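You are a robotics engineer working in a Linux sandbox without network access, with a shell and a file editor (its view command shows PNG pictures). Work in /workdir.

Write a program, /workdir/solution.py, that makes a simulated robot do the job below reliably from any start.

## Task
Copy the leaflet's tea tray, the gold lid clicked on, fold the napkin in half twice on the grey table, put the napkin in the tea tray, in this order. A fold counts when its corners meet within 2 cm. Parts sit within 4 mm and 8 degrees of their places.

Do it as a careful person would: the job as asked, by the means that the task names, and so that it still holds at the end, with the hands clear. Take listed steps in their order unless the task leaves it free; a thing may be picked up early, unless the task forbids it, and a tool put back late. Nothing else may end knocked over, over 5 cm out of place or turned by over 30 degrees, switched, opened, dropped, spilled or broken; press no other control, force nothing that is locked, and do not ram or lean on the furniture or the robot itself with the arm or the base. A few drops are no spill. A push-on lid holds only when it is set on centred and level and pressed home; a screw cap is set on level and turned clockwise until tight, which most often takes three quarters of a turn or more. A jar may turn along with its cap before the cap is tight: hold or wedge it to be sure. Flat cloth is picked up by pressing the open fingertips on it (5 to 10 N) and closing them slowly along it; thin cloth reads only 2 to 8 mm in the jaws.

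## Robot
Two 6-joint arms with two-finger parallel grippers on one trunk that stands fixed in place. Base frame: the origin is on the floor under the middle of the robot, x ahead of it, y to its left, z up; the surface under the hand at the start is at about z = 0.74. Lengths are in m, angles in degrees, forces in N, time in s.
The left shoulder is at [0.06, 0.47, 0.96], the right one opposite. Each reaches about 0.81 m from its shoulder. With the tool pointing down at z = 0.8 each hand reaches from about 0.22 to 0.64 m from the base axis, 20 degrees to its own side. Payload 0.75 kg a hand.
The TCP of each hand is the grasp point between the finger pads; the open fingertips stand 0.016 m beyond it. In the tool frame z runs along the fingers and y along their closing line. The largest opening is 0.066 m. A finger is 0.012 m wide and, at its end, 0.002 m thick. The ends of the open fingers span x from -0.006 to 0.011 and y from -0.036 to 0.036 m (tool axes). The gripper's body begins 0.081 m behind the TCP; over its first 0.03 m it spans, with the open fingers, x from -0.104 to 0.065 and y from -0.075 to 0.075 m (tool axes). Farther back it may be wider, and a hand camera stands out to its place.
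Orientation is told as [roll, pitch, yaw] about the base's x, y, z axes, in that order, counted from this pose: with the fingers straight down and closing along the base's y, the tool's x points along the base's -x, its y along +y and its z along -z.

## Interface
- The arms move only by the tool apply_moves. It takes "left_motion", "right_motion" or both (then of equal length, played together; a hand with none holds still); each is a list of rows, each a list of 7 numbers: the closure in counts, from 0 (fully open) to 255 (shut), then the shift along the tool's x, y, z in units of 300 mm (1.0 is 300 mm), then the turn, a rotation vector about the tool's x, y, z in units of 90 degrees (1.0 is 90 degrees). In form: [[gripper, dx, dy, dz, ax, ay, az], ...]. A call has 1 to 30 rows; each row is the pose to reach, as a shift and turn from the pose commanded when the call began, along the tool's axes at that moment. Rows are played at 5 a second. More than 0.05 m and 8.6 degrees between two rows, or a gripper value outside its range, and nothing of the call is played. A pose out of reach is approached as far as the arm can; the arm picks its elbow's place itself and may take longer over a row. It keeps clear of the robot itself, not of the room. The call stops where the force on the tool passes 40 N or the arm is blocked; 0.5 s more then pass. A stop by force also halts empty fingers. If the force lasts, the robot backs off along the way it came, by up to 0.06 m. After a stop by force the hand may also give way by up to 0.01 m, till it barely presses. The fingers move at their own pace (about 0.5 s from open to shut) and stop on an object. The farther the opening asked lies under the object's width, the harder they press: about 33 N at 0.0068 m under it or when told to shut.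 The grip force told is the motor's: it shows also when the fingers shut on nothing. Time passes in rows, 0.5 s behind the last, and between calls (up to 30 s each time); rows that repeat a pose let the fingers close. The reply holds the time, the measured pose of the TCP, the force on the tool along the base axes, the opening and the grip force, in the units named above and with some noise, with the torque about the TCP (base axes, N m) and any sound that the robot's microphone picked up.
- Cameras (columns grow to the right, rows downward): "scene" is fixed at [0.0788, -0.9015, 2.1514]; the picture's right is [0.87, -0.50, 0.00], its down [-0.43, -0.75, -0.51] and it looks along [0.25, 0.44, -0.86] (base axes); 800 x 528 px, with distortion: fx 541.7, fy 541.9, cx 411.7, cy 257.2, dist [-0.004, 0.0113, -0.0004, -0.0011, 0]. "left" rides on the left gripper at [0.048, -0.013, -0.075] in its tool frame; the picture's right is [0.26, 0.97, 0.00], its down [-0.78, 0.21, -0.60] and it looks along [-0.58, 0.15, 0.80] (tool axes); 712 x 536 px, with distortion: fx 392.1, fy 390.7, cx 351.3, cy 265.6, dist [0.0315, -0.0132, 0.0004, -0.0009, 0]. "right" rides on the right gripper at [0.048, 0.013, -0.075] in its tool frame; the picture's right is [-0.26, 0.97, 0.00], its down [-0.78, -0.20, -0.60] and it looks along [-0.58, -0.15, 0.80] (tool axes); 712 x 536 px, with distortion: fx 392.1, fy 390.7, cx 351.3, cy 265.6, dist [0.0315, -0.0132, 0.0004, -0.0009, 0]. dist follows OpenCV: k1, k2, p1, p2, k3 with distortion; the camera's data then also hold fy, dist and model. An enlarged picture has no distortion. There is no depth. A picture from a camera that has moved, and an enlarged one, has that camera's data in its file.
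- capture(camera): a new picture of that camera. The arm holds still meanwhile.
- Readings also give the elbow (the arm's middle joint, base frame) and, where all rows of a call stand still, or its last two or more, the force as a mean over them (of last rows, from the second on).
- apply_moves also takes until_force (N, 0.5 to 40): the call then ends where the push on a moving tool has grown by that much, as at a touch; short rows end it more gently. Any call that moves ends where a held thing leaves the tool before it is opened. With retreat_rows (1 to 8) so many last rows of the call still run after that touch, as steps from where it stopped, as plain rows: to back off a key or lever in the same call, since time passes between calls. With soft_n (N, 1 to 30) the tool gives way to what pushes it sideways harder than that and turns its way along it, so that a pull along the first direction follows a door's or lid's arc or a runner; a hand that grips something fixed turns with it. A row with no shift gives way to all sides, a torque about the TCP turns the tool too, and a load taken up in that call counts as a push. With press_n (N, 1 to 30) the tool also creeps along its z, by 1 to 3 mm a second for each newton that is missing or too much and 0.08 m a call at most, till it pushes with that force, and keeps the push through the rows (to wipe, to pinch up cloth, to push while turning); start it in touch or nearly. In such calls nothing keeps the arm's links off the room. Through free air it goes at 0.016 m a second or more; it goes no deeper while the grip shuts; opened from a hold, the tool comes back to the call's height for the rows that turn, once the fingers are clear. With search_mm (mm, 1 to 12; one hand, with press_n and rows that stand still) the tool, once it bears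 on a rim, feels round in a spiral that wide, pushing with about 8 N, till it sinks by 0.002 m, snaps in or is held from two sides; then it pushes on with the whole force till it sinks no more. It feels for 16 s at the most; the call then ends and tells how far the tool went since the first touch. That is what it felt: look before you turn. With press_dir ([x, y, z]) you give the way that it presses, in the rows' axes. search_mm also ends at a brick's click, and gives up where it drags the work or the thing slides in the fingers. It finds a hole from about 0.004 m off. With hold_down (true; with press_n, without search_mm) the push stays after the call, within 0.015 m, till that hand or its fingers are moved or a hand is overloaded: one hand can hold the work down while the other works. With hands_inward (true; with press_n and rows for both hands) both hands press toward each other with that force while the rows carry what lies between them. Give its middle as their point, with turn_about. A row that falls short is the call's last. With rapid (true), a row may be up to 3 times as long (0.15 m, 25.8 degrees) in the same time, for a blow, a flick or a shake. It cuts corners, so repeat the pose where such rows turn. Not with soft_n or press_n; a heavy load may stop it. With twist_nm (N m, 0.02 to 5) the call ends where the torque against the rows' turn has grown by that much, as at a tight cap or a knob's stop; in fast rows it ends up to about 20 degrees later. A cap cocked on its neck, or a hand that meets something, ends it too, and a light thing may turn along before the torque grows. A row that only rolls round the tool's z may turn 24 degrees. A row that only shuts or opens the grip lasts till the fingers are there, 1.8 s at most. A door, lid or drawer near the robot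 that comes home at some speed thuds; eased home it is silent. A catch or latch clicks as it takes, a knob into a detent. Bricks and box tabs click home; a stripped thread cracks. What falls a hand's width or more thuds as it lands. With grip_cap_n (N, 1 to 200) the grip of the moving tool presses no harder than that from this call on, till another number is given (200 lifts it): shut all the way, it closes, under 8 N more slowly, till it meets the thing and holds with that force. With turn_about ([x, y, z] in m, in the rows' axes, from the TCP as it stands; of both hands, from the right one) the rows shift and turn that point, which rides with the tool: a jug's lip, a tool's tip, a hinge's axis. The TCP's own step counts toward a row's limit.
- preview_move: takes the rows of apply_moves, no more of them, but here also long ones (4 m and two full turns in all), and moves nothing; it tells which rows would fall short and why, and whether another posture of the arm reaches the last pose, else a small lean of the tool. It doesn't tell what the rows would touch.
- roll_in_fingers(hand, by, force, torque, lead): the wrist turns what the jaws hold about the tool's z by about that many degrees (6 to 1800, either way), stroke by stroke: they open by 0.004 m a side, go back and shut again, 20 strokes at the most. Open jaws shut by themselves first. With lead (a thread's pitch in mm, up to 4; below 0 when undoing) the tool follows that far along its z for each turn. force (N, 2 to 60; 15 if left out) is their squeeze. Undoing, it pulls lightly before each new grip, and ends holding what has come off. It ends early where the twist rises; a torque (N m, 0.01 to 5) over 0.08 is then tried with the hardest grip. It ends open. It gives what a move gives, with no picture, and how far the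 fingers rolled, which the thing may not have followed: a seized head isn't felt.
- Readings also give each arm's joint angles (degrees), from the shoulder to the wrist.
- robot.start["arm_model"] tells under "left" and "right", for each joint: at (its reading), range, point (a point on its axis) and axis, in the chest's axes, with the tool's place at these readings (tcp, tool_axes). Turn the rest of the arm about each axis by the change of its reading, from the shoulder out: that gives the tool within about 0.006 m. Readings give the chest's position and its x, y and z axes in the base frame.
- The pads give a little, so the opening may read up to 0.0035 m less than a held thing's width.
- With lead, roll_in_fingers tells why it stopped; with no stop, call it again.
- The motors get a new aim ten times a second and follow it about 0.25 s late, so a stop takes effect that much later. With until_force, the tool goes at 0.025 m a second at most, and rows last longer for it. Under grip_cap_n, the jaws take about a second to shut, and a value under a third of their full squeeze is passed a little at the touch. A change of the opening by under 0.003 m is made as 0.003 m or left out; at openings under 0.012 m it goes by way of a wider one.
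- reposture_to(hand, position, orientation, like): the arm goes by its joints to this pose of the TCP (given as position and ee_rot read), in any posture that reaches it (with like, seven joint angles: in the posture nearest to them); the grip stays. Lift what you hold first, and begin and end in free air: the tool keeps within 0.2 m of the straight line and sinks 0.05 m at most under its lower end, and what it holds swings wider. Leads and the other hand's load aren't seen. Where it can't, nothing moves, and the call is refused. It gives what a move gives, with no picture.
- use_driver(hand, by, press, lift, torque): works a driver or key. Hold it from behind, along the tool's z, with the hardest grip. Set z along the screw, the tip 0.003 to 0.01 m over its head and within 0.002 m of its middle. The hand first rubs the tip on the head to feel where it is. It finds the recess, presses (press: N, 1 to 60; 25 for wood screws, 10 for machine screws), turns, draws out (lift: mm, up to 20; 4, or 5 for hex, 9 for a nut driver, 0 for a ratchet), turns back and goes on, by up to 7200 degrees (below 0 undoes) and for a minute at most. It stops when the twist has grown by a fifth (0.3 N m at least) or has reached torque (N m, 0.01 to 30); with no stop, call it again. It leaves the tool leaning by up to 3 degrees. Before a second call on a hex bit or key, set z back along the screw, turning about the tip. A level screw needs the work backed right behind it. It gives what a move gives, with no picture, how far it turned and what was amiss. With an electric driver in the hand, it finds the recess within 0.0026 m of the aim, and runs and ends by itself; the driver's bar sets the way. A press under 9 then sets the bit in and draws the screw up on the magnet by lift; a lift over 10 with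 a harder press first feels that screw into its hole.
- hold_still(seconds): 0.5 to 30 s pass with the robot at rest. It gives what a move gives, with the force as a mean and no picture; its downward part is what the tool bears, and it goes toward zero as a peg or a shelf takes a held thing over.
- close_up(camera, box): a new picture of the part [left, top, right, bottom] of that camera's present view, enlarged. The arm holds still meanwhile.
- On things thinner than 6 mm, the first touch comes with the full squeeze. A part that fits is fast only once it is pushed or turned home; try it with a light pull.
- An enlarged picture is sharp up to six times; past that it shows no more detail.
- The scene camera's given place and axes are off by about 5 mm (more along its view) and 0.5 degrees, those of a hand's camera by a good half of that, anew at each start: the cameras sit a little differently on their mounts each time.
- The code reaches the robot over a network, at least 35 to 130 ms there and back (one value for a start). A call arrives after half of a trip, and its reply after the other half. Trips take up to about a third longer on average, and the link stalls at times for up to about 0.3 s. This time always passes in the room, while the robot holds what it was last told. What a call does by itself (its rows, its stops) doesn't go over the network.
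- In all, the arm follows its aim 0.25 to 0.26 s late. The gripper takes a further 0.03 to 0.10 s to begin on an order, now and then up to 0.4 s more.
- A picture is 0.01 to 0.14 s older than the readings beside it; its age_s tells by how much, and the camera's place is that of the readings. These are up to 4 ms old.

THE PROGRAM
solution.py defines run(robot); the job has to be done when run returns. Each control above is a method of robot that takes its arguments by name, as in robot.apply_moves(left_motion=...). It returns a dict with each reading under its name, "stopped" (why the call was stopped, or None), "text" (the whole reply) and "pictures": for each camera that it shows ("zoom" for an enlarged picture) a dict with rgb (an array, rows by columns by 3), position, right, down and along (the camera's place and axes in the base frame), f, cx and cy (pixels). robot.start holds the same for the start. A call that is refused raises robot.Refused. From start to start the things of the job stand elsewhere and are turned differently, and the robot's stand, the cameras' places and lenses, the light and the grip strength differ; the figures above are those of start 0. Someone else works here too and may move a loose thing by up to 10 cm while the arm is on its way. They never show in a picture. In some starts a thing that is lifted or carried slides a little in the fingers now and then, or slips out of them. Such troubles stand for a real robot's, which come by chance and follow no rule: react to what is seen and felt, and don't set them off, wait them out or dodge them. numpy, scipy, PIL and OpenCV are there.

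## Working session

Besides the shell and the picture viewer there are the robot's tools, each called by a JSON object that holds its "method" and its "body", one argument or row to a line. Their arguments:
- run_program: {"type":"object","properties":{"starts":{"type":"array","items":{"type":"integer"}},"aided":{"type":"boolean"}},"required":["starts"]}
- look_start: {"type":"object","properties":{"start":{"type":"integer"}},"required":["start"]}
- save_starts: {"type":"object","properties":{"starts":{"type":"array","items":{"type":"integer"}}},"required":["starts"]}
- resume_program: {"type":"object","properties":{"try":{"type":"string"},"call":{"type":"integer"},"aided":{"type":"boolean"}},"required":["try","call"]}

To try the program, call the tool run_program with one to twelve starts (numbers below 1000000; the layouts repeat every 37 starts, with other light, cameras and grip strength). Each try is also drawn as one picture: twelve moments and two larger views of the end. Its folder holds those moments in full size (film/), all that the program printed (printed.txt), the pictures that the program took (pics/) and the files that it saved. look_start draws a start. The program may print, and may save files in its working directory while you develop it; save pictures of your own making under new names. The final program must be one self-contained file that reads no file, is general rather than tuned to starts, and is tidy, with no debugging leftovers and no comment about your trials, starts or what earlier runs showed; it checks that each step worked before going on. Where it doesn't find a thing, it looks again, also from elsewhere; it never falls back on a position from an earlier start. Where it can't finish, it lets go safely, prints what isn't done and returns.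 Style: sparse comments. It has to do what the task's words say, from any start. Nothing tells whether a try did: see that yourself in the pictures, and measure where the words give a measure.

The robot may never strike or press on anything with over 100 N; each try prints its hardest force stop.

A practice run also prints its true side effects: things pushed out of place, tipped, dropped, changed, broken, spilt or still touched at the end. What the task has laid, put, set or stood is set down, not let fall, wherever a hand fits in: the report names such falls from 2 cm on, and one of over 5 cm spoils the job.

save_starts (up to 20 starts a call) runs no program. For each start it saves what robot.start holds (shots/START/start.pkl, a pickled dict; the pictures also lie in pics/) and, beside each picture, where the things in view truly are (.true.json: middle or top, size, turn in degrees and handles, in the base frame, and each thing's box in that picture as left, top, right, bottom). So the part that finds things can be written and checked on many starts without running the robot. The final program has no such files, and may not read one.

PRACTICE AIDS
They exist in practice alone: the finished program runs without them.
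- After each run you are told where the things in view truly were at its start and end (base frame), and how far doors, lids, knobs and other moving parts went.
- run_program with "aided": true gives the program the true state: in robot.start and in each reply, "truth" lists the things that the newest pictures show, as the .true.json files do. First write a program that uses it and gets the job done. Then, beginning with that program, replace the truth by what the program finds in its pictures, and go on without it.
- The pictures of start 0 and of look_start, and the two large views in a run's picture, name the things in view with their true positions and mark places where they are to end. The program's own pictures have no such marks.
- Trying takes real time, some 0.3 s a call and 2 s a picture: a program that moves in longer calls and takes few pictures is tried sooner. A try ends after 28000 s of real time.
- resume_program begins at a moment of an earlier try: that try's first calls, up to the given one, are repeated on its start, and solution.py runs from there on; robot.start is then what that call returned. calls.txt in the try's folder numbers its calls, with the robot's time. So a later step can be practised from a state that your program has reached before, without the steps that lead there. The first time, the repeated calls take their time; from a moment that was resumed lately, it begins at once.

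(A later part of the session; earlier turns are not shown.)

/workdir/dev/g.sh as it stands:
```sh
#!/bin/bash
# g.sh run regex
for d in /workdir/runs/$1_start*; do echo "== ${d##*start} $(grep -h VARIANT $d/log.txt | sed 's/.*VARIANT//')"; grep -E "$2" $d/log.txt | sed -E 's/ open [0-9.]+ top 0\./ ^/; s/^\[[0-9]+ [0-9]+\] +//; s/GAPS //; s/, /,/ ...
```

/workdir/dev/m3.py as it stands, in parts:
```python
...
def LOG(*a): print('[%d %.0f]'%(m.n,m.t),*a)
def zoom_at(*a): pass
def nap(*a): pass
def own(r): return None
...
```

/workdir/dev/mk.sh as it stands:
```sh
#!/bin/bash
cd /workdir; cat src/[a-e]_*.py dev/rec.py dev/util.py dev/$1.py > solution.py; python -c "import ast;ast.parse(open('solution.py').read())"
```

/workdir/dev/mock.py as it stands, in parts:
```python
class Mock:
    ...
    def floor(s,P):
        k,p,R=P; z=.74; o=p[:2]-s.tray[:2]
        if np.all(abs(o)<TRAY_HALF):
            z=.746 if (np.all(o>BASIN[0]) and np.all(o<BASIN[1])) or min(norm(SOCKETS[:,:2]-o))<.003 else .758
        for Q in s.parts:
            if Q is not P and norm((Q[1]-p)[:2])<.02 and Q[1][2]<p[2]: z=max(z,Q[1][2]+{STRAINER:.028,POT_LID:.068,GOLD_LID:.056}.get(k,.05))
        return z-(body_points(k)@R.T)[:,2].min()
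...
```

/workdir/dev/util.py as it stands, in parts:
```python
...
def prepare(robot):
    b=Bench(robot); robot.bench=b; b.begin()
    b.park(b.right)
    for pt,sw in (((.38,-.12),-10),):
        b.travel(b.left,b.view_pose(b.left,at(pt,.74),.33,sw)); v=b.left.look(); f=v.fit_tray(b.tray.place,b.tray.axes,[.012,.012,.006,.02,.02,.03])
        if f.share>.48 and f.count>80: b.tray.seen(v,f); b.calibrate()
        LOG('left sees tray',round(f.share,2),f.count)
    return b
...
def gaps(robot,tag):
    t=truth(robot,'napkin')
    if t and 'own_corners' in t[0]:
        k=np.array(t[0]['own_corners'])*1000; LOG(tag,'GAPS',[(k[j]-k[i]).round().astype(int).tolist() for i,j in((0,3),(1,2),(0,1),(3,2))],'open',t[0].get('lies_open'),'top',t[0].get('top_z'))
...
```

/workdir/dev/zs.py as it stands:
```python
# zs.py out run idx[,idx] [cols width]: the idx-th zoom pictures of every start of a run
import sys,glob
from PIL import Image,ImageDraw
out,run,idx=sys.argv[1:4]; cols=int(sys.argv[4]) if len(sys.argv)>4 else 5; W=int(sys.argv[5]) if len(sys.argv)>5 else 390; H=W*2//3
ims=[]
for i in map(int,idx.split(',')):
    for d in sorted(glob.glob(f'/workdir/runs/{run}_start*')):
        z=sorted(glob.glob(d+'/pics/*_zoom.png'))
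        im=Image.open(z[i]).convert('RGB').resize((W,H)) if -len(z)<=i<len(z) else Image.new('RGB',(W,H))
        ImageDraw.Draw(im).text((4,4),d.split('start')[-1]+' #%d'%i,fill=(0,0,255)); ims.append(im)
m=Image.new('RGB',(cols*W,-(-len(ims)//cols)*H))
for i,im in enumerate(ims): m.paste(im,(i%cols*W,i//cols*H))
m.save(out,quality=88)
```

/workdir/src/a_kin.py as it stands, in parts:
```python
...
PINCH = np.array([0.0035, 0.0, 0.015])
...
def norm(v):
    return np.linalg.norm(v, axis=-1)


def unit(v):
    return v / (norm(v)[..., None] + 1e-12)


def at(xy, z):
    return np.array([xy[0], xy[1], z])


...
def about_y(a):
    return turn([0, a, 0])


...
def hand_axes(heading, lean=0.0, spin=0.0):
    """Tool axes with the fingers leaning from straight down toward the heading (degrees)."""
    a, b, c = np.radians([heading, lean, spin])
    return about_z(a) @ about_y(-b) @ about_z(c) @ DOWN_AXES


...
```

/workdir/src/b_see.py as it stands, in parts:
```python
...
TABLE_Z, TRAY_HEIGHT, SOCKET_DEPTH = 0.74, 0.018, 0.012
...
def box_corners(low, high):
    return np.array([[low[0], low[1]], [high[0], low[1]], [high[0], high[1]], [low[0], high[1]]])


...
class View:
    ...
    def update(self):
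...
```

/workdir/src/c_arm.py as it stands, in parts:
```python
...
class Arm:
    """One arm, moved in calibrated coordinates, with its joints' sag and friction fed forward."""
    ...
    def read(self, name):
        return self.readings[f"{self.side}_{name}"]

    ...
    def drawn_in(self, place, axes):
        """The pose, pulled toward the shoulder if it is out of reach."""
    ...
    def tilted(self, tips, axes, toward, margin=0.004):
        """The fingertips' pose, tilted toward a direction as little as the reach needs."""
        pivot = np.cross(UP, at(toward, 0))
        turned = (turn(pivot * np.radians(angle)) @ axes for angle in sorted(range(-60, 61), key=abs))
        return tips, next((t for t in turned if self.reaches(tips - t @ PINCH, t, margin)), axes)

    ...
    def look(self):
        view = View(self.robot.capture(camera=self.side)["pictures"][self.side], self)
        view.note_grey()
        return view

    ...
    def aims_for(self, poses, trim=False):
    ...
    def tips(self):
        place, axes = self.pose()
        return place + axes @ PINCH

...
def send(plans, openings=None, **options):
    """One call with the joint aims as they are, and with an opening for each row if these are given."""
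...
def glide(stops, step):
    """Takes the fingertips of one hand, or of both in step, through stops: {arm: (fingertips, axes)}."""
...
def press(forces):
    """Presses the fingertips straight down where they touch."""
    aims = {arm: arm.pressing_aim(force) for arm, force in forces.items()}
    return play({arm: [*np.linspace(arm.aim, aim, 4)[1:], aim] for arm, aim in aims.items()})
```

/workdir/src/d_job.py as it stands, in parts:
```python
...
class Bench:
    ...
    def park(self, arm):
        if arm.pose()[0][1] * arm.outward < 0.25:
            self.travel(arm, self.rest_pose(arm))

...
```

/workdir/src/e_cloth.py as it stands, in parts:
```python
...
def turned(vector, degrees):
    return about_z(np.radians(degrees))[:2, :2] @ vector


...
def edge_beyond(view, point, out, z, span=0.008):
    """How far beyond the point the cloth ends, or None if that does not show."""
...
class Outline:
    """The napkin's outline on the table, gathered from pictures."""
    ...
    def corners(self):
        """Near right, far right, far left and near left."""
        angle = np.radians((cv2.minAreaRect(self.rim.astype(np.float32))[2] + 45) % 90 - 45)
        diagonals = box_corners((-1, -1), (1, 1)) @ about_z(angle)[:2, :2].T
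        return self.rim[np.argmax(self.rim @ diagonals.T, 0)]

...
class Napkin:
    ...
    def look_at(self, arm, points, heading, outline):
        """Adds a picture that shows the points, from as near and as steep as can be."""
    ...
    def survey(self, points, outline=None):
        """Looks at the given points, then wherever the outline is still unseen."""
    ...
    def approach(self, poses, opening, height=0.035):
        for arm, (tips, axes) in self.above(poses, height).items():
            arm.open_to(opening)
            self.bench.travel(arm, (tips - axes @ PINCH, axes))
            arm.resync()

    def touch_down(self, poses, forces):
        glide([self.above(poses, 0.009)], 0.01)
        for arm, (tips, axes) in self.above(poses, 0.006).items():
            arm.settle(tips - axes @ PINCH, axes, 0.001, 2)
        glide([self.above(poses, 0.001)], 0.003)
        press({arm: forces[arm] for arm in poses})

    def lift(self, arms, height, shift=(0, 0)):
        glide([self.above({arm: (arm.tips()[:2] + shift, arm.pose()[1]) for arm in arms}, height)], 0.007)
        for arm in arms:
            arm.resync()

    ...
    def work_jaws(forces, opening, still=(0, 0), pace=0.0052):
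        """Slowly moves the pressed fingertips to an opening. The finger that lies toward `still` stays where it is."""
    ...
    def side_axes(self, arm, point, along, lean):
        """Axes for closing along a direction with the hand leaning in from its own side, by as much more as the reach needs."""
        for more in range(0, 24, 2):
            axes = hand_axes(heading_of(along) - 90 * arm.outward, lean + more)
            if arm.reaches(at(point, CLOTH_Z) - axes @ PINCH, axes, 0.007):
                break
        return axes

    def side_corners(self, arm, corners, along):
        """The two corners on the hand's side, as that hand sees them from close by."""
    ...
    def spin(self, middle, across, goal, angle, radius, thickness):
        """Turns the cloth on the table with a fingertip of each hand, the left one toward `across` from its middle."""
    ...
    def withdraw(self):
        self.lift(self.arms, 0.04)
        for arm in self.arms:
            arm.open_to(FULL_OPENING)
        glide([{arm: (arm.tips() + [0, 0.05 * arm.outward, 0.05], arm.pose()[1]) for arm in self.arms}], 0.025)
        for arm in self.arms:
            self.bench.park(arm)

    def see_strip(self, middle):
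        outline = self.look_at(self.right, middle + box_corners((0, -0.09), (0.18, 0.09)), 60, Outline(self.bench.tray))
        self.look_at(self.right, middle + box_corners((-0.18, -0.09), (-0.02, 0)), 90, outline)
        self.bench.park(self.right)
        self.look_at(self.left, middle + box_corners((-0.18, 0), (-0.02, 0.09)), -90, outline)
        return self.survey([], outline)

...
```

View /workdir/runs/032_start86/pics/100_left.png

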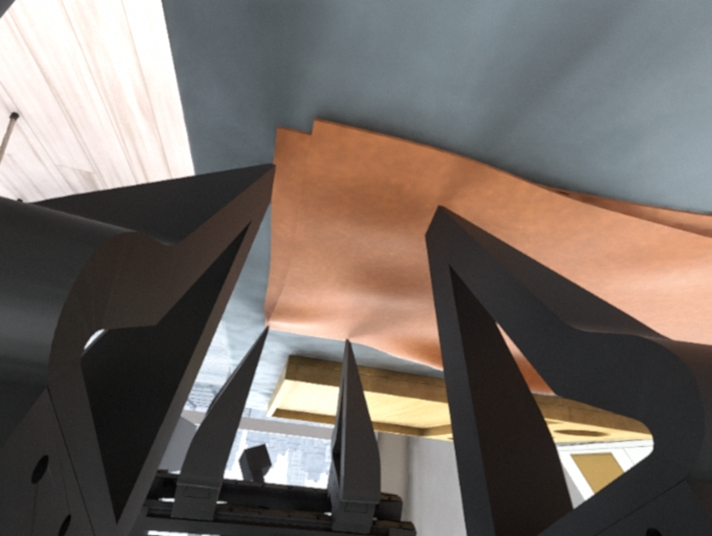

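```bash
cd /workdir && sed -n 36,112p src/d_job.py && sed -n 120,170p src/b_see.py && sed -n 1,21p src/a_kin.py && sed -n 72,78p src/a_kin.py && cat dev/rec.py
```

```text
    """The two arms and what they know of the table."""

    def __init__(self, robot):
        readings = dict(robot.start)
        self.left, self.right = self.arms = [Arm(robot, readings, side) for side in ("left", "right")]
        self.tray = Thing(None)
        self.loose, self.placed, self.landmarks = [], [], [self.tray]

    def calibrate(self):
        calibrate(self.arms, self.landmarks)

    def doubt(self, arm):
        """How far the tilt of the arm's camera may be off."""
        count = sum(1 if thing.kind else 3 for thing in self.landmarks for look in thing.looks if look[0] is arm)
        return 0.05 if count < 8 else 0.02

    def obstacles(self, but=None):
        return [thing for thing in self.loose + self.placed if thing is not but]

    def free(self, pose):
        """Whether the open hand at that pose keeps off the things, the tray and the robot's own body."""
        points = pose[0] + hand_points(FULL_OPENING) @ pose[1].T
        over_tray = np.all(abs((points - self.tray.place) @ self.tray.axes[:, :2]) < TRAY_HALF + 0.01, 1)
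        return clearance(points, self.obstacles()) > 0.01 and np.all(points[over_tray, 2] > TABLE_Z + TRAY_HEIGHT + 0.01) and points[:, 0].min() > 0.165

    def route(self, arm, goal, margin=0.014):
        """The lowest way to a pose, up, across and down, that keeps the hand and its load off everything."""
        start, points = arm.pose(), hand_points(FULL_OPENING if arm.held is None else arm.read("opening"))
        if arm.held:
            points = np.vstack([points, arm.held.local[0] + body_points(arm.held.kind) @ arm.held.local[1].T])
        across = np.cross(unit(at(goal[0] - start[0], 0)), UP)
        middle = turn(turn_vector(goal[1] @ start[1].T) / 2) @ start[1]
        for lift in np.arange(0, 0.2, 0.015):
            for aside in (0, 0.05, -0.05, 0.1, -0.1):
                lows = [TABLE_Z + TRAY_HEIGHT * (p[1] < -0.1) + 0.012 - (points @ axes.T)[:, 2].min() + lift for p, axes in (start, goal)]
                ends = [(at(p, max(p[2], *lows)), axes) for p, axes in (start, goal)]
                stops = [ends[0]] + [((ends[0][0] + ends[1][0]) / 2 + aside * across, middle)] * bool(aside) + [ends[1]]
                poses = arm.line(stops[1:], 0.02, stops[0])
                if all(arm.reaches(*pose) and pose[0][0] > 0.23 for pose in poses):
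                    if clearance(np.vstack([p + points @ axes.T for p, axes in poses[1:-1] or poses]), self.obstacles()) > margin:
                        return stops[int(norm(ends[0][0] - start[0]) < 0.002):] + [goal] * bool(norm(ends[1][0] - goal[0]) > 1e-6)
        return None

    def travel(self, arm, goal):
        stops = self.route(arm, goal) or self.route(arm, goal, 0.002)
        if stops is None:
            stops = [(at(arm.pose()[0], max(arm.pose()[0][2], 0.95)), arm.pose()[1]), self.rest_pose(arm, 0.97),
                     (at(goal[0], max(goal[0][2], 0.95)), goal[1]), goal]
        reply = arm.move(*stops)
        self.check_hold(arm)
        if reply["stopped"]:
            raise Trouble(f"the {arm.side} arm was stopped on its way: {reply['stopped']}")

    def check_hold(self, arm):
        if arm.held and arm.read("opening") < arm.held.kind.width * 0.6 - 0.004:
            name, arm.held = arm.held.kind.name, None
            raise Trouble(f"the {name} slipped out")

    @staticmethod
    def rest_pose(arm, z=0.95):
        return np.array([0.42, 0.33 * arm.outward, z]), hand_axes(-20 * arm.outward)

    def park(self, arm):
        if arm.pose()[0][1] * arm.outward < 0.25:
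            self.travel(arm, self.rest_pose(arm))

    @staticmethod
    def view_pose(arm, point, distance, swivel=0):
        """A pose from which the point shows clear of the fingers, from as straight above as the arm can."""
        ray = unit(np.array([0.002, 0, 0.06]) - arm.camera[0])
        for lean in range(-18, 50, 4):
            axes = hand_axes(arm.bearing(point) + swivel, lean)
            place = point - axes @ (arm.camera[0] + distance * ray)
            if arm.reaches(place, axes, 0.01) and place[0] > 0.24:
                return place, axes
        return None

    def __init__(self, place, axes, share=0.0, count=0, in_view=0.0):
        self.place, self.axes, self.share, self.count, self.in_view = place, axes, share, count, in_view
        self.axis = axes[:, 2]


class View:
    """A picture of a hand's camera, without its distortion, placed by the arm's calibration."""

    FINGER = np.array([[-1.2, -0.1, 15], [8.6, -0.1, 15], [8.6, 2.3, 15], [14.5, 14.5, -14], [21, 29, -40], [5, 45, -60],
                       [-28.2, 7.4, -60]]) / 1000

    def __init__(self, picture, arm):
        self.arm, self.joints, self.opening = arm, arm.joints(), arm.read("opening")
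        self.f, self.centre = picture["f"], np.array([picture["cx"], picture["cy"]])
        lens = np.array([[self.f, 0, picture["cx"]], [0, self.f, picture["cy"]], [0, 0, 1]])
        given = lens * [[1, 1, 1], [1, picture.get("fy", self.f) / self.f, 1], [1, 1, 1]]
        size = picture["rgb"].shape[1::-1]
        maps = cv2.initUndistortRectifyMap(given, np.array(picture.get("dist", [0] * 5), float), None, lens, size, cv2.CV_32FC1)
        rgb = cv2.remap(picture["rgb"], *maps, cv2.INTER_CUBIC, borderMode=cv2.BORDER_REPLICATE)
        self.rgb = cv2.GaussianBlur(rgb.astype(np.float32), (0, 0), 0.8)
        self.update()

    def update(self):
        self.tool = forward(self.arm.side, self.joints + self.arm.bias)
        self.eye, self.axes = compose(self.tool, self.arm.camera)
        hidden = np.zeros(self.rgb.shape[:2], np.uint8)
        for side in (1, -1):
            corners = (self.FINGER + [0, self.opening / 2, 0]) * [1, side, 1]
            cv2.fillPoly(hidden, [np.round(self.project(self.tool[0] + corners @ self.tool[1].T)).astype(np.int32)], 1)
        self.clear = cv2.dilate(hidden, np.ones((9, 9), np.uint8)) == 0
        self.clear[:3] = self.clear[-3:] = self.clear[:, :3] = self.clear[:, -3:] = False

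    def project(self, points):
        local = (points - self.eye) @ self.axes
        return np.clip(local[..., :2] / np.maximum(local[..., 2:], 0.003) * self.f + self.centre, -9000, 9000)

    def sample(self, pixels):
        flat = pixels.reshape(len(pixels), -1, 2).astype(np.float32)
        return cv2.remap(self.rgb, flat, None, cv2.INTER_LINEAR, borderMode=cv2.BORDER_REPLICATE).reshape(*pixels.shape[:-1], 3)

    def shows(self, pixels):
        spots = np.clip(np.round(pixels).astype(int), 0, np.array(self.clear.shape[::-1]) - 1)
        return self.clear[spots[..., 1], spots[..., 0]]

    def unhidden(self, points, things, margin=0.002):
        seen = self.shows(self.project(points))
        for thing in things:
            if seen.any():
                seen[seen] = ~thing.kind.hides(thing.place, thing.axis, points[seen], self.eye, margin)
        return seen

import cv2
import numpy as np
from scipy.optimize import least_squares
from scipy.spatial.transform import Rotation

UP = np.array([0.0, 0.0, 1.0])
DOWN_AXES = np.diag([-1.0, 1.0, -1.0])
SHOULDER = {"left": np.array([0.06, 0.47, 0.96]), "right": np.array([0.06, -0.47, 0.96])}
UPPER_ARM, FOREARM, HAND = np.array([0.0595, 0.0, 0.3]), 0.3, 0.2
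JOINT_LOW = np.radians([-170, -100, 14, -170, 8, -170])
JOINT_HIGH = np.radians([170, 68, 172, 170, 122, 170])
REACH, FULL_OPENING = 0.598, 0.066
BIAS_SPREAD = 0.03
STIFFNESS = np.array([216.0, 216, 216, 72, 72, 72])
PINCH = np.array([0.0035, 0.0, 0.015])


class Trouble(Exception):
    """A step did not work."""


def hand_axes(heading, lean=0.0, spin=0.0):
    """Tool axes with the fingers leaning from straight down toward the heading (degrees)."""
    a, b, c = np.radians([heading, lean, spin])
    return about_z(a) @ about_y(-b) @ about_z(c) @ DOWN_AXES


def forward(side, q):


import pickle, traceback
def LOG(*a): print(*a)
class Recorder:
    def __init__(s,robot):
        s.r=robot; s.start=robot.start; s.Refused=robot.Refused; s.last=dict(robot.start); s.log=[]; s.truth=robot.start.get('truth'); s.n=0; s.bench=None
        s.add('start',{},robot.start)
    def add(s,name,kw,r):
        d=dict(r); d['pictures']={c:dict(p,rgb=cv2.imencode('.png',p['rgb'])[1].tobytes()) for c,p in (r.get('pictures') or {}).items()}
        if s.bench: d['arms']={a.side:(a.bias.copy(),a.camera,a.grey,a.held and (a.held.kind.name,a.held.local)) for a in s.bench.arms}
        d['n']=s.n
        s.log.append((name,kw,d,{k:v for k,v in s.last.items() if k not in('pictures','text','truth','arm_model')}))
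    def __getattr__(s,name):
        def f(**kw):
            s.n+=1
            r=getattr(s.r,name)(**kw); s.add(name,kw,r)
            if 'left_position' in r: s.last=r
            if r.get('truth'): s.truth=r['truth']
            if r.get('stopped'): LOG('   call',s.n,'STOPPED',r['stopped'])
            for x in r.get('text','').split('\n'):
                if 'out of reach' in x or 'leant' in x: LOG('   call',s.n,'SHORT',x)
            for k in r:
                if 'sound' in k or 'heard' in k: LOG('   call',s.n,k,r[k])
            return r
        return f
    def mark(s,tag,data): s.log.append(('mark',tag,{'data':data},{}))
    def save(s): pickle.dump(s.log,open('log.pkl','wb'))
def run(robot):
    global LOG
    rec=Recorder(robot); out=open('log.txt','w')
    def LOG(*a): print('[%d %.0f]'%(rec.n,rec.last['time']),*a,file=out,flush=True)
    try: main(rec)
    except Exception: LOG(traceback.format_exc()); print(traceback.format_exc()[-600:])
    finally: rec.save()
```

```bash
cd /workdir && dev/g.sh 026 "FOLD 1|pinched GAPS \[\[-?[0-9]{1,2},|2 hang|FOLD 2" 120 | grep -v "3 pinched"; python dev/zs.py dev/n045.jpg 026 1,2 5 390
```

```text
== 12  speed 0.05 depth 0.034 roll 2.5
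FOLD 1 [[3,-8,-1],[4,-9,-1],[-9,-342,0],[-8,-343,0]] ^756
pinched [[0,-6,-1],[0,-3,0],[-1,-304,-1],[-1,-301,0]] ^779
2 hang [[16,-3,-10],[4,4,-2],[29,-35,-11],[17,-28,-3]] ^927
FOLD 2 [[21,5,0],[7,8,0],[34,-15,0],[20,-12,0]] ^765
== 123  speed 0.03 depth 0.045 roll 4.0
FOLD 1 [[2,-8,-1],[6,-8,0],[-10,-344,-1],[-6,-344,0]] ^754
pinched [[5,-5,0],[2,-3,0],[-8,-304,0],[-11,-302,0]] ^769
2 hang [[14,-2,-8],[0,1,-6],[18,-38,-3],[4,-35,-1]] ^922
FOLD 2 [[13,3,-1],[-5,13,1],[23,-13,-3],[5,-3,-1]] ^782
== 160  speed 0.014 depth 0.034 roll 4.0
FOLD 1 [[1,-8,-1],[4,-8,-1],[-11,-344,0],[-8,-344,0]] ^755
pinched [[1,-8,-1],[3,-5,0],[-8,-303,-1],[-6,-300,0]] ^773
2 hang [[4,-3,5],[10,8,-14],[6,-41,13],[12,-30,-6]] ^922
FOLD 2 [[-2,-20,0],[11,56,0],[2,-82,0],[15,-6,0]] ^769
== 197  speed 0.03 depth 0.034 roll 0.0
FOLD 1 [[2,-7,-1],[5,-8,0],[-12,-343,-1],[-9,-344,0]] ^755
pinched [[-3,-14,0],[3,-5,0],[-8,-313,0],[-2,-304,0]] ^783
2 hang [[4,-6,2],[-8,5,1],[5,-23,-6],[-7,-12,-7]] ^918
FOLD 2 [[5,-8,0],[-10,8,1],[14,-19,-1],[-1,-3,0]] ^768
== 234  speed 0.05 depth 0.034 roll 4.0
FOLD 1 [[2,-9,-1],[7,-9,0],[-6,-344,-1],[-1,-344,0]] ^756
pinched [[3,-9,-1],[6,-8,0],[2,-302,-1],[5,-301,0]] ^784
2 hang [[10,0,-7],[1,-1,-12],[14,-32,3],[5,-33,-2]] ^921
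FOLD 2 [[15,1,0],[-6,18,1],[27,-19,-1],[6,-2,0]] ^775
== 271  speed 0.014 depth 0.034 roll 0.0
FOLD 1 [[5,-8,0],[5,-8,0],[-13,-343,0],[-13,-343,0]] ^755
pinched [[-1,-10,0],[2,-4,0],[-9,-310,0],[-6,-304,0]] ^776
2 hang [[7,-2,2],[-7,6,0],[26,-53,-7],[12,-45,-9]] ^918
FOLD 2 [[7,-6,2],[0,18,0],[23,-53,0],[16,-29,-2]] ^765
== 308  speed 0.05 depth 0.04 roll 4.0
FOLD 1 [[5,-8,0],[6,-9,0],[-8,-343,0],[-7,-344,0]] ^755
pinched [[5,-7,0],[4,-6,0],[-4,-302,0],[-5,-301,0]] ^783
2 hang [[11,-1,-6],[6,0,-13],[10,-30,5],[5,-29,-2]] ^922
FOLD 2 [[12,2,-1],[3,19,0],[14,-17,-2],[5,0,-1]] ^774
== 345  speed 0.08 depth 0.045 roll 4.0
FOLD 1 [[6,-10,0],[6,-9,-1],[-4,-344,1],[-4,-343,0]] ^757
pinched [[6,-7,0],[2,-7,-1],[-3,-303,1],[-7,-303,0]] ^766
2 hang [[20,-6,-7],[1,0,-11],[11,-16,3],[-8,-10,-1]] ^922
FOLD 2 [[17,1,1],[7,30,0],[9,-29,0],[-1,0,-1]] ^766
== 49  speed 0.05 depth 0.04 roll 2.5
FOLD 1 [[4,-9,-1],[2,-9,-1],[-5,-343,0],[-7,-343,0]] ^756
pinched [[-4,-13,0],[0,-4,-1],[-8,-310,1],[-4,-301,0]] ^79
2 hang [[20,-4,-2],[7,3,0],[9,-45,-7],[-4,-38,-5]] ^92
FOLD 2 [[16,-4,1],[1,5,0],[23,-9,0],[8,0,-1]] ^772
== 86  speed 0.08 depth 0.045 roll 2.5
FOLD 1 [[3,-8,-1],[5,-9,-1],[-9,-343,0],[-7,-344,0]] ^755
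pinched [[7,-3,0],[2,-1,0],[-3,-304,0],[-8,-302,0]] ^765
2 hang [[20,0,-7],[-1,7,-6],[16,-36,-4],[-5,-29,-3]] ^917
FOLD 2 [[18,2,1],[3,13,0],[13,-11,0],[-2,0,-1]] ^772
```

View /workdir/dev/n045.jpg

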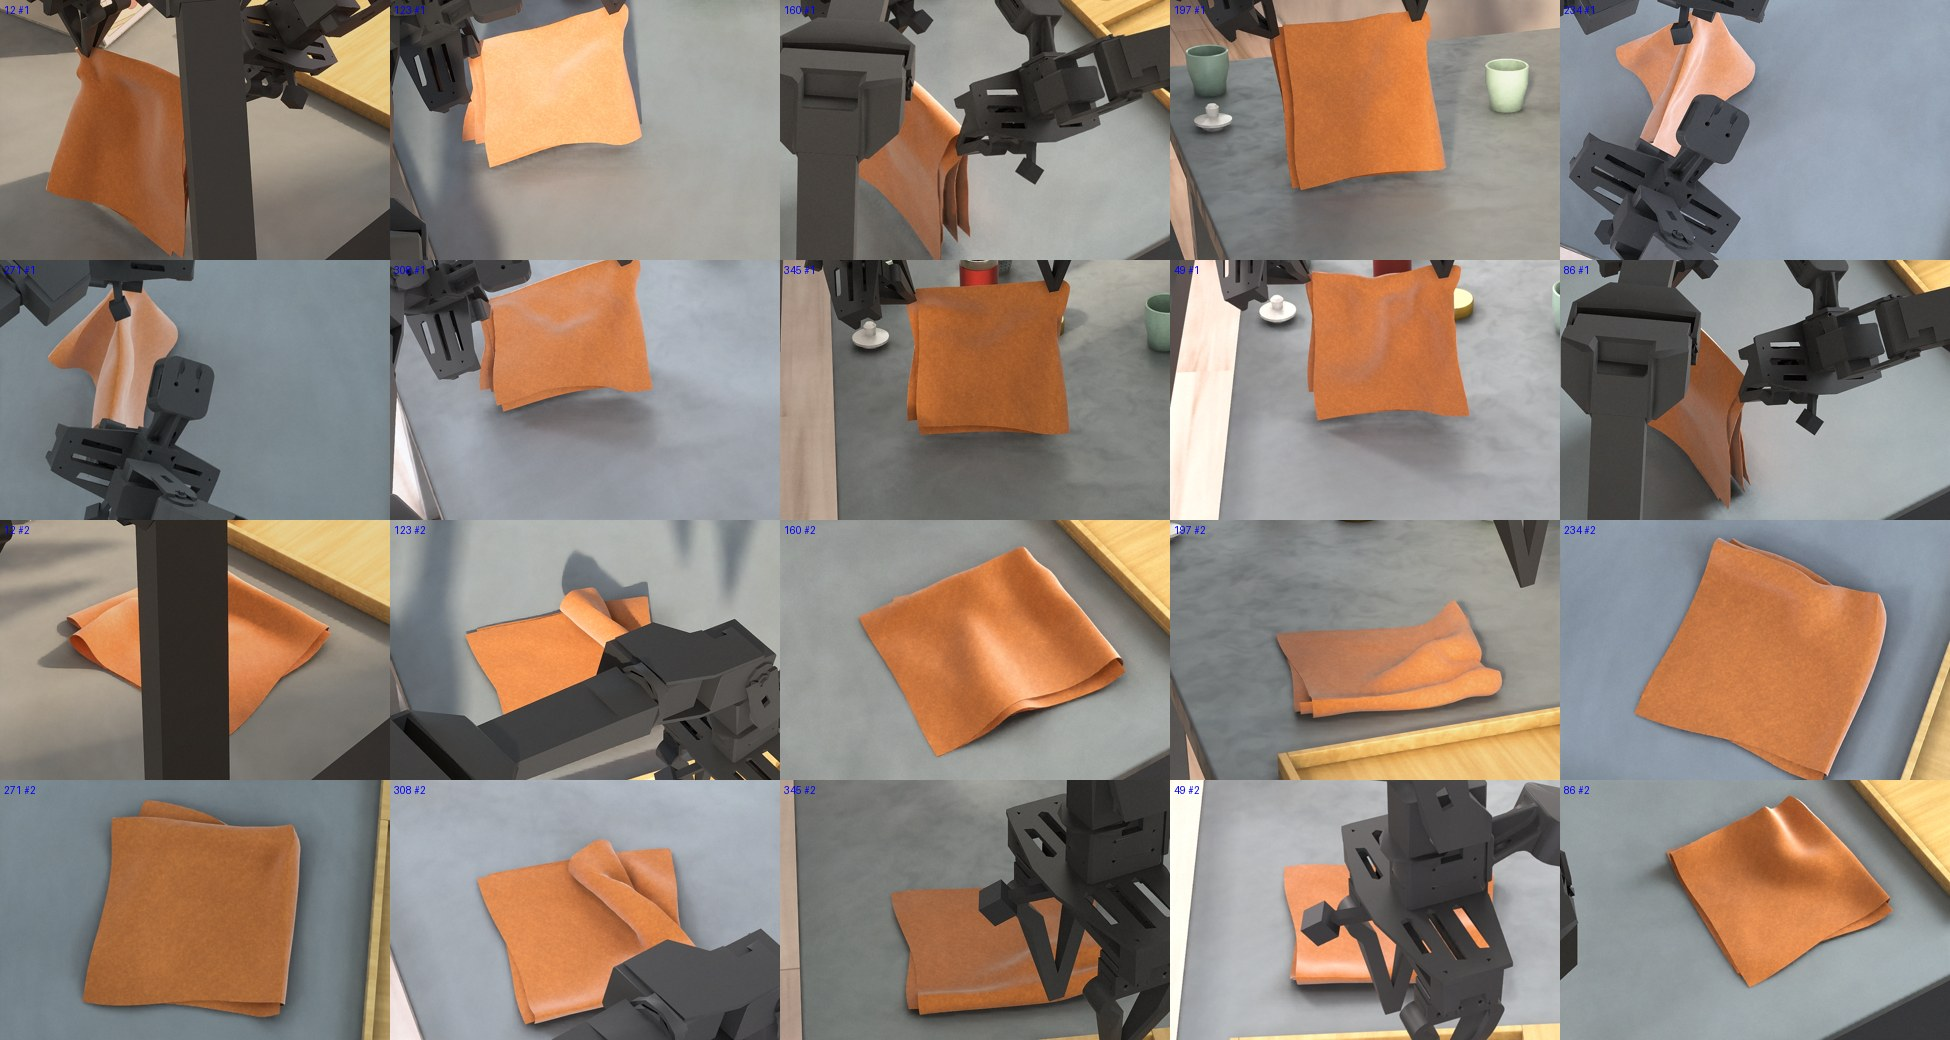

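```bash
cd /workdir && cat > dev/t_a2.py <<'EOF'
SC={12: (-0.3769, 1.0848), 49: (0.3934, -0.9767), 86: (-0.6427, 0.8131), 123: (0.0127, -1.225), 160: (-0.4568, 0.7088), 197: (0.0865, -1.0333), 234: (0.0844, -0.0973), 271: (0.0328, 0.0136), 308: (0.1175, -0.895), 345: (0.2874, -0.9891)}
V={}
LINK=.01715
class N2(Napkin):
    def pinch_midline(self, corners, offset):
        along, poses = unit(corners[1] + corners[2] - corners[0] - corners[3]), {}
        for arm in self.arms:
            self.bench.park(arm)
        for arm in self.arms:
            point = self.side_corners(arm, corners, along).mean(0) - 0.015 * arm.outward * turned(along, 90) + offset * along
            poses[arm] = point, self.side_axes(arm, point, along, 14)
        self.approach(poses, 0.053, 0.03)
        forces = dict.fromkeys(self.arms, 7)
        self.touch_down(poses, forces)
        self.work_jaws(forces, 0)
        for arm, (_, axes) in poses.items():
            self.floor[arm] = arm.tips()[2] - 0.001 - 0.005 * abs(axes[2, 0])
        LOG('PINCH 1', [(arm.read('opening'), round(float(self.floor[arm]), 4)) for arm in self.arms])
        self.half = norm(self.left.tips() - self.right.tips()) / 2
        self.lift(self.arms, 0.02)
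        return poses

    def hoist(self, height):
        glide([{arm: arm.tilted(at(arm.tips(), TABLE_Z + height), arm.pose()[1], X) for arm in self.arms}], 0.012)

    def lay(self, crease, y, way_x, hang, leans, tilt, last=0.014):
        k = hang / 0.15
        def pose(ahead, height, tilt=0.0):
            return {arm: arm.tilted(np.array([crease + way_x * ahead, y + arm.outward * self.half, self.floor[arm] + height]),
                                    about_y(np.radians(way_x * tilt)) @ hand_axes(-90 * arm.outward, leans[arm]), -X) for arm in self.arms}
        way = np.array([(-0.215, 0.165), (-0.13, 0.151), (-0.09, 0.122), (-0.045, 0.072), (0, last / k)]) * k
        glide([pose(way[0, 0], way[0, 1] + 0.02), pose(*way[0])], 0.012)
        self.hang()
        run = np.r_[0, np.cumsum(norm(np.diff(way, axis=0)))]
        marks = np.r_[np.linspace(0, run[-1] - 0.012, 1 + int(np.ceil((run[-1] - 0.012) / 0.04)))[1:], run[-1] - 0.003, run[-1]]
        stops = [pose(np.interp(s, run, way[:, 0]), np.interp(s, run, way[:, 1]), tilt * max(1.5 * s / run[-1] - .5, 0)) for s in marks]
        send({arm: arm.aims_for([arm.drawn_in(tips - axes @ PINCH, axes) for tips, axes in (stop[arm] for stop in stops)]) for arm in self.arms}, rapid=True)
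        return pose

    def hang(self): pass

    def pinch_strip(self, corners, outline, lean, inset):
        along = unit(corners[1] + corners[2] - corners[0] - corners[3]); across = turned(along, 90)
        def middle(side):
            c = corners[2:].mean(0) if side > 0 else corners[:2].mean(0)
            rel = outline.rim - c
            edge = np.median((rel @ across)[(abs(rel @ along) < 0.03) & (abs(rel @ across) < 0.04)])
            band = (rel @ along)[abs(rel @ across - edge + side * 0.025) < 0.008]
            return c + edge * across + along * (band.max() + band.min()) / 2
        edges = {self.left: middle(1) + V['delta'] * along, self.right: middle(-1)}
        LOG('  middles', [(e * 1000).round().tolist() for e in edges.values()], MID())
        leans = {self.left: lean, self.right: 22}
        insets = {self.left: inset + 0.0051 * np.cos(np.radians(lean)), self.right: 0.016}
        forces = {self.left: 7, self.right: 9}
        poses = {arm: (edge - insets[arm] * arm.outward * across, self.side_axes(arm, edge, along, leans[arm])) for arm, edge in edges.items()}
        self.approach(poses, 0.053, 0.028)
        arm = self.left
        shift = edge_beyond(arm.look(), edges[arm], across, self.floor[arm], 0.02) or 0.0
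        LOG('  edge', round(shift * 1000, 1))
        poses[arm] = poses[arm][0] + shift * across, poses[arm][1]
        for again in (True, True, False):
            self.touch_down(poses, forces)
            point, axes = poses[arm]
            seen = edge_beyond(arm.look(), arm.tips()[:2], across, self.floor[arm], 0.016)
            LOG('  pressed seen', seen and round((seen - insets[arm] + inset) * 1000, 1))
            if not again or seen is None or abs(seen - insets[arm]) < 0.0015:
                break
            poses = {arm: (point + 0.7 * (seen - insets[arm]) * across, axes)}
            self.lift([arm], 0.012)
        self.right.look(); GAPS('2 pressed')
        self.work_jaws(forces, 0)
        self.left.look(); self.right.look(); GAPS('2 pinched'); LOG('PINCH 2', [arm.read('opening') for arm in self.arms])
        self.half = norm(self.left.tips() - self.right.tips()) / 2
        self.lift(self.arms, 0.02); self.lift(self.arms, 0.05)
        self.left.look(); GAPS('2 lifted'); LOG('  open', [arm.read('opening') for arm in self.arms])
        return leans

def main(robot):
    global GAPS,MID
    def MID(): return None if own(robot) is None else (own(robot)[[2,3],:2].mean(0)*1000).round().tolist()
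    def GAPS(tag): gaps(robot,tag)
    p=robot.start['pictures'].get('scene',{'position':[0,0]})['position'][:2]; k=min(range(10),key=lambda i:norm(np.subtract(p,list(SC.values())[i])))
    door=k in(8,9)
    V.update(door=door,x=[.020,.025][k%2],lean=22 if door else [26,38][k//2%2],inset=.010 if door else .003,delta=.004 if door else -.004,last=['toward','away'][k//4%2 if not door else k%2]); LOG('VARIANT',V)
    b=prepare(robot); N=N2(b); R,L=b.right,b.left
    c=N.survey([(.45,.1),(.45,-.1)]).corners(); LOG('corners',(c*1000).round().tolist())
    N.pinch_midline(c,0 if door else -LINK); hang=.15 if door else .167; N.hoist(hang+.037)
    pose=N.lay(.48 if door else .497,.078,1,hang,{L:14,R:14},8); L.look(); GAPS('1 laid')
    if door:
        send({arm:[arm.aim] for arm in N.arms},[0.018]); glide([pose(.024,.018,8),pose(.028,.04)],.008)
    else:
        glide([pose(.008,.003)],.004); F={L:5,R:5}; press(F); L.look(); GAPS('1 pressed')
        N.work_jaws(F,V['x']+.002,X,.004); L.look(); GAPS('1 opened'); LOG('  open',[a.read('opening') for a in N.arms])
    N.withdraw(); mid=np.array([.41,.078]); zoom_at(robot,at(mid,.75),.16); GAPS('FOLD 1'); nap(robot,'  ')
    c=np.array([.425,.01])
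    N.spin(mid,Y,c,-95,.10,.001); zoom_at(robot,at(c,.75),.16); gaps(robot,'SPUN')
    o=N.see_strip(c); k=o.corners(); LOG('corners',(k*1000).round().tolist()); nap(robot,'  ')
    leans=N.pinch_strip(k,o,V['lean'],V['inset']); leans[L]=min(leans[L],30)
    def hang(): L.look(); GAPS('2 hang')
    N.hang=hang
    tries=[(-1,10),(1,10),(-1,30)] if V['last']=='toward' else [(-1,30),(-1,10),(1,10)]
    for way,tilt in tries:
        N.hoist(.185)
        pose=N.lay(.34 if way<0 else .48,.03,way,.15,leans,tilt,.018); mid=np.array([.415,.03])
        L.look(); zoom_at(robot,at(mid,.75),.11); GAPS('2 laid %d %d'%(way,tilt)); LOG('  open',[(a.read('opening'),a.read('wrist_force')) for a in N.arms])
    send({arm:[arm.aim] for arm in N.arms},[0.018]); glide([pose(.024,.022,tilt),pose(.03,.05,tilt/2)],.008)
    N.withdraw(); zoom_at(robot,at(mid,.75),.11); gaps(robot,'FOLD 2'); nap(robot,'  ')
    N.look_at(L,mid+box_corners((-.1,-.1),(.1,.1)),-60,Outline(b.tray))
EOF
cat dev/m3.py | head -30; python dev/m3.py 49 t_a2 2>&1 | tail -30
```

```text
# mock with a pinch that always holds, and a napkin that follows the steps
exec(open('/workdir/dev/lab.py').read()); exec(open('/workdir/dev/mock.py').read()); exec(open('/workdir/dev/util.py').read()); exec(open('/workdir/dev/%s.py'%sys.argv[2]).read())
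for f in ('c_arm','e_cloth'): exec(compile(open(f'/workdir/src/{f}.py').read(),f,'exec'))
m=Mock(int(sys.argv[1])); t0=time.time()
def LOG(*a): print('[%d %.0f]'%(m.n,m.t),*a)
def zoom_at(*a): pass
def nap(*a): pass
def own(r): return None
_grip=m.grip
def grip(h,g): _grip(h,g); m.op[h]=max(m.op[h],.002)
m.grip=grip
def rect(c,hx,hy): m.nap=np.c_[np.array(c)+box_corners([-hx,-hy],[hx,hy]),[.741]*4]
def wrap(name,after):
    f=getattr(Napkin,name)
    def g(s,*a,**k): r=f(s,*a,**k); after(*a); return r
    setattr(Napkin,name,g)
wrap('fold_once',lambda p,x,y:rect((x-.07,y),.086,.1715))
wrap('spin',lambda c,d,g,a,*k:rect(g,.1715 if a<0 else .086,.086))
wrap('pinch_end',lambda k,a:rect(k.mean(0)+[-.02,0],.086,.086))
_wj=Napkin.work_jaws
def wj(f,o,still=(0,0),pace=.0052):
    _wj(f,o,still,pace)
    if pace==.004 and o==0: m.nap[[0,3],0]+=.04
Napkin.work_jaws=staticmethod(wj)
_di=Arm.drawn_in
def di(s,p,ax):
    q=_di(s,p,ax)
    if norm(q[0]-p)>.002: print('DRAWN IN',s.side,m.n,(p*1000).round(),round(norm(q[0]-p)*1000))
    return q
Arm.drawn_in=di
[0 0] VARIANT {'door': False, 'x': 0.025, 'lean': 38, 'inset': 0.003, 'delta': -0.004, 'last': 'away'}
[13 21] left sees tray 0.84 446
[23 35] corners [[284.0, -74.0], [622.0, -82.0], [624.0, 260.0], [284.0, 268.0]]
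[26 41]   corners left [[-2.0, 0.0], [0.0, -2.0]]
[28 45]   corners right [[-2.0, -2.0], [-2.0, 0.0]]
[36 64] PINCH 1 [(0.002, 0.7388), (0.002, 0.7389)]
[46 101]   open [0.027000000000000007, 0.027000000000000007]
[69 171] corners [[282.0, -76.0], [618.0, -82.0], [624.0, 258.0], [284.0, 268.0]]
[69 171]   middles [[451.0, 264.0], [450.0, -80.0]] None
[72 179]   edge -0.6
[78 189]   pressed seen -0.2
[84 195]   pressed seen 2.2
[88 200] PINCH 2 [0.002, 0.002]
[91 208]   open [0.002, 0.002]
[96 226]   open [(0.002, [0, 0, 0]), (0.002, [0, 0, 0])]
[103 270]   open [(0.002, [0, 0, 0]), (0.002, [0, 0, 0])]
[108 289]   open [(0.002, [0, 0, 0]), (0.002, [0, 0, 0])]
real 16.11944890022278 sim 308.80000000000007 calls 115
```

```bash
cd /workdir && tail -n +31 dev/m3.py; cat > dev/m4.py <<'EOF'
exec(open('/workdir/dev/lab.py').read()); exec(open('/workdir/dev/mock.py').read()); exec(open('/workdir/dev/util.py').read())
for f in ('c_arm','d_job','e_cloth'): exec(compile(open(f'/workdir/src/{f}.py').read(),f,'exec'))
exec(compile(open('/workdir/dev/%s.py'%sys.argv[2]).read(),sys.argv[2],'exec'))
m=Mock(int(sys.argv[1])); t0=time.time()
def LOG(*a): print('[%d %.0f]'%(m.n,m.t),*a)
def zoom_at(*a): pass
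def nap(*a): pass
def own(r): return None
def gaps(r,tag): LOG(tag,[(a.tips()*1000).round().tolist() for a in r.bench.arms],[round(float(np.degrees(np.arcsin(a.pose()[1][0,2])))) for a in r.bench.arms])
_grip=m.grip
def grip(h,g): _grip(h,g); m.op[h]=max(m.op[h],.002)
m.grip=grip
def rect(c,hx,hy): m.nap=np.c_[np.array(c)+box_corners([-hx,-hy],[hx,hy]),[.741]*4]
def wrap(name,after):
    f=getattr(Napkin,name)
    def g(s,*a,**k): r=f(s,*a,**k); after(*a); return r
    setattr(Napkin,name,g)
wrap('spin',lambda c,d,g,a,*k:rect(g,.1715 if k[0]>.08 else .086,.086))
_di=Arm.drawn_in
def di(s,p,ax):
    q=_di(s,p,ax)
    if norm(q[0]-p)>.002: print('DRAWN IN',s.side,m.n,(p*1000).round(),round(norm(q[0]-p)*1000))
    return q
Arm.drawn_in=di
main(m)
print('real',time.time()-t0,'sim',m.t,'calls',m.n)
EOF
python dev/m4.py 49 t_a2 2>&1 | tail -40
```

```text
main(m); print('real',time.time()-t0,'sim',m.t,'calls',m.n)
[0 0] VARIANT {'door': False, 'x': 0.025, 'lean': 38, 'inset': 0.003, 'delta': -0.004, 'last': 'away'}
[13 21] left sees tray 0.84 446
[23 35] corners [[284.0, -74.0], [622.0, -82.0], [624.0, 260.0], [284.0, 268.0]]
[26 41]   corners left [[-2.0, 0.0], [0.0, -2.0]]
[28 45]   corners right [[-2.0, -2.0], [-2.0, 0.0]]
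[36 64] PINCH 1 [(0.002, 0.7388), (0.002, 0.7389)]
[41 90] 1 laid [[497.0, 240.0, 753.0], [497.0, -84.0, 753.0]] [-8, -8]
[44 96] 1 pressed [[501.0, 242.0, 741.0], [501.0, -87.0, 741.0]] [-1, -1]
[46 101] 1 opened [[490.0, 244.0, 741.0], [489.0, -89.0, 741.0]] [-1, -1]
[46 101]   open [0.027000000000000007, 0.027000000000000007]
[49 112] FOLD 1 [[490.0, 294.0, 829.0], [417.0, -331.0, 935.0]] [-1, 0]
[58 149] SPUN [[417.0, 331.0, 935.0], [417.0, -331.0, 935.0]] [0, 0]
[65 165] corners [[254.0, -76.0], [592.0, -72.0], [590.0, 96.0], [254.0, 96.0]]
[65 165]   middles [[418.0, 96.0], [422.0, -74.0]] None
[68 172]   edge 1.0
[74 182]   pressed seen -3.4
[80 189]   pressed seen 1.4
[86 195]   pressed seen 2.6
[87 195] 2 pressed [[411.0, 90.0, 743.0], [415.0, -66.0, 742.0]] [-1, -2]
[90 200] 2 pinched [[409.0, 91.0, 742.0], [412.0, -69.0, 742.0]] [-1, -2]
[90 200] PINCH 2 [0.002, 0.002]
[93 208] 2 lifted [[409.0, 91.0, 789.0], [412.0, -69.0, 789.0]] [-1, -2]
[93 208]   open [0.002, 0.002]
[96 222] 2 hang [[555.0, 110.0, 904.0], [555.0, -50.0, 904.0]] [0, 8]
[98 227] 2 laid -1 30 [[340.0, 110.0, 757.0], [340.0, -50.0, 757.0]] [26, 28]
[98 227]   open [(0.002, [0, 0, 0]), (0.002, [0, 0, 0])]
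[101 246] 2 hang [[555.0, 110.0, 904.0], [555.0, -50.0, 904.0]] [0, 8]
[103 251] 2 laid -1 10 [[340.0, 110.0, 757.0], [340.0, -50.0, 757.0]] [9, 9]
[103 251]   open [(0.002, [0, 0, 0]), (0.002, [0, 0, 0])]
[106 265] 2 hang [[265.0, 110.0, 904.0], [265.0, -50.0, 904.0]] [0, 0]
[108 270] 2 laid 1 10 [[480.0, 110.0, 757.0], [480.0, -50.0, 757.0]] [-9, -9]
[108 270]   open [(0.002, [0, 0, 0]), (0.002, [0, 0, 0])]
[114 290] FOLD 2 [[417.0, 331.0, 935.0], [417.0, -331.0, 935.0]] [0, 0]
real 13.823594808578491 sim 292.8000000000001 calls 116
```

```bash
cd /workdir && dev/mk.sh t_a2
```

```text
(no output)
```

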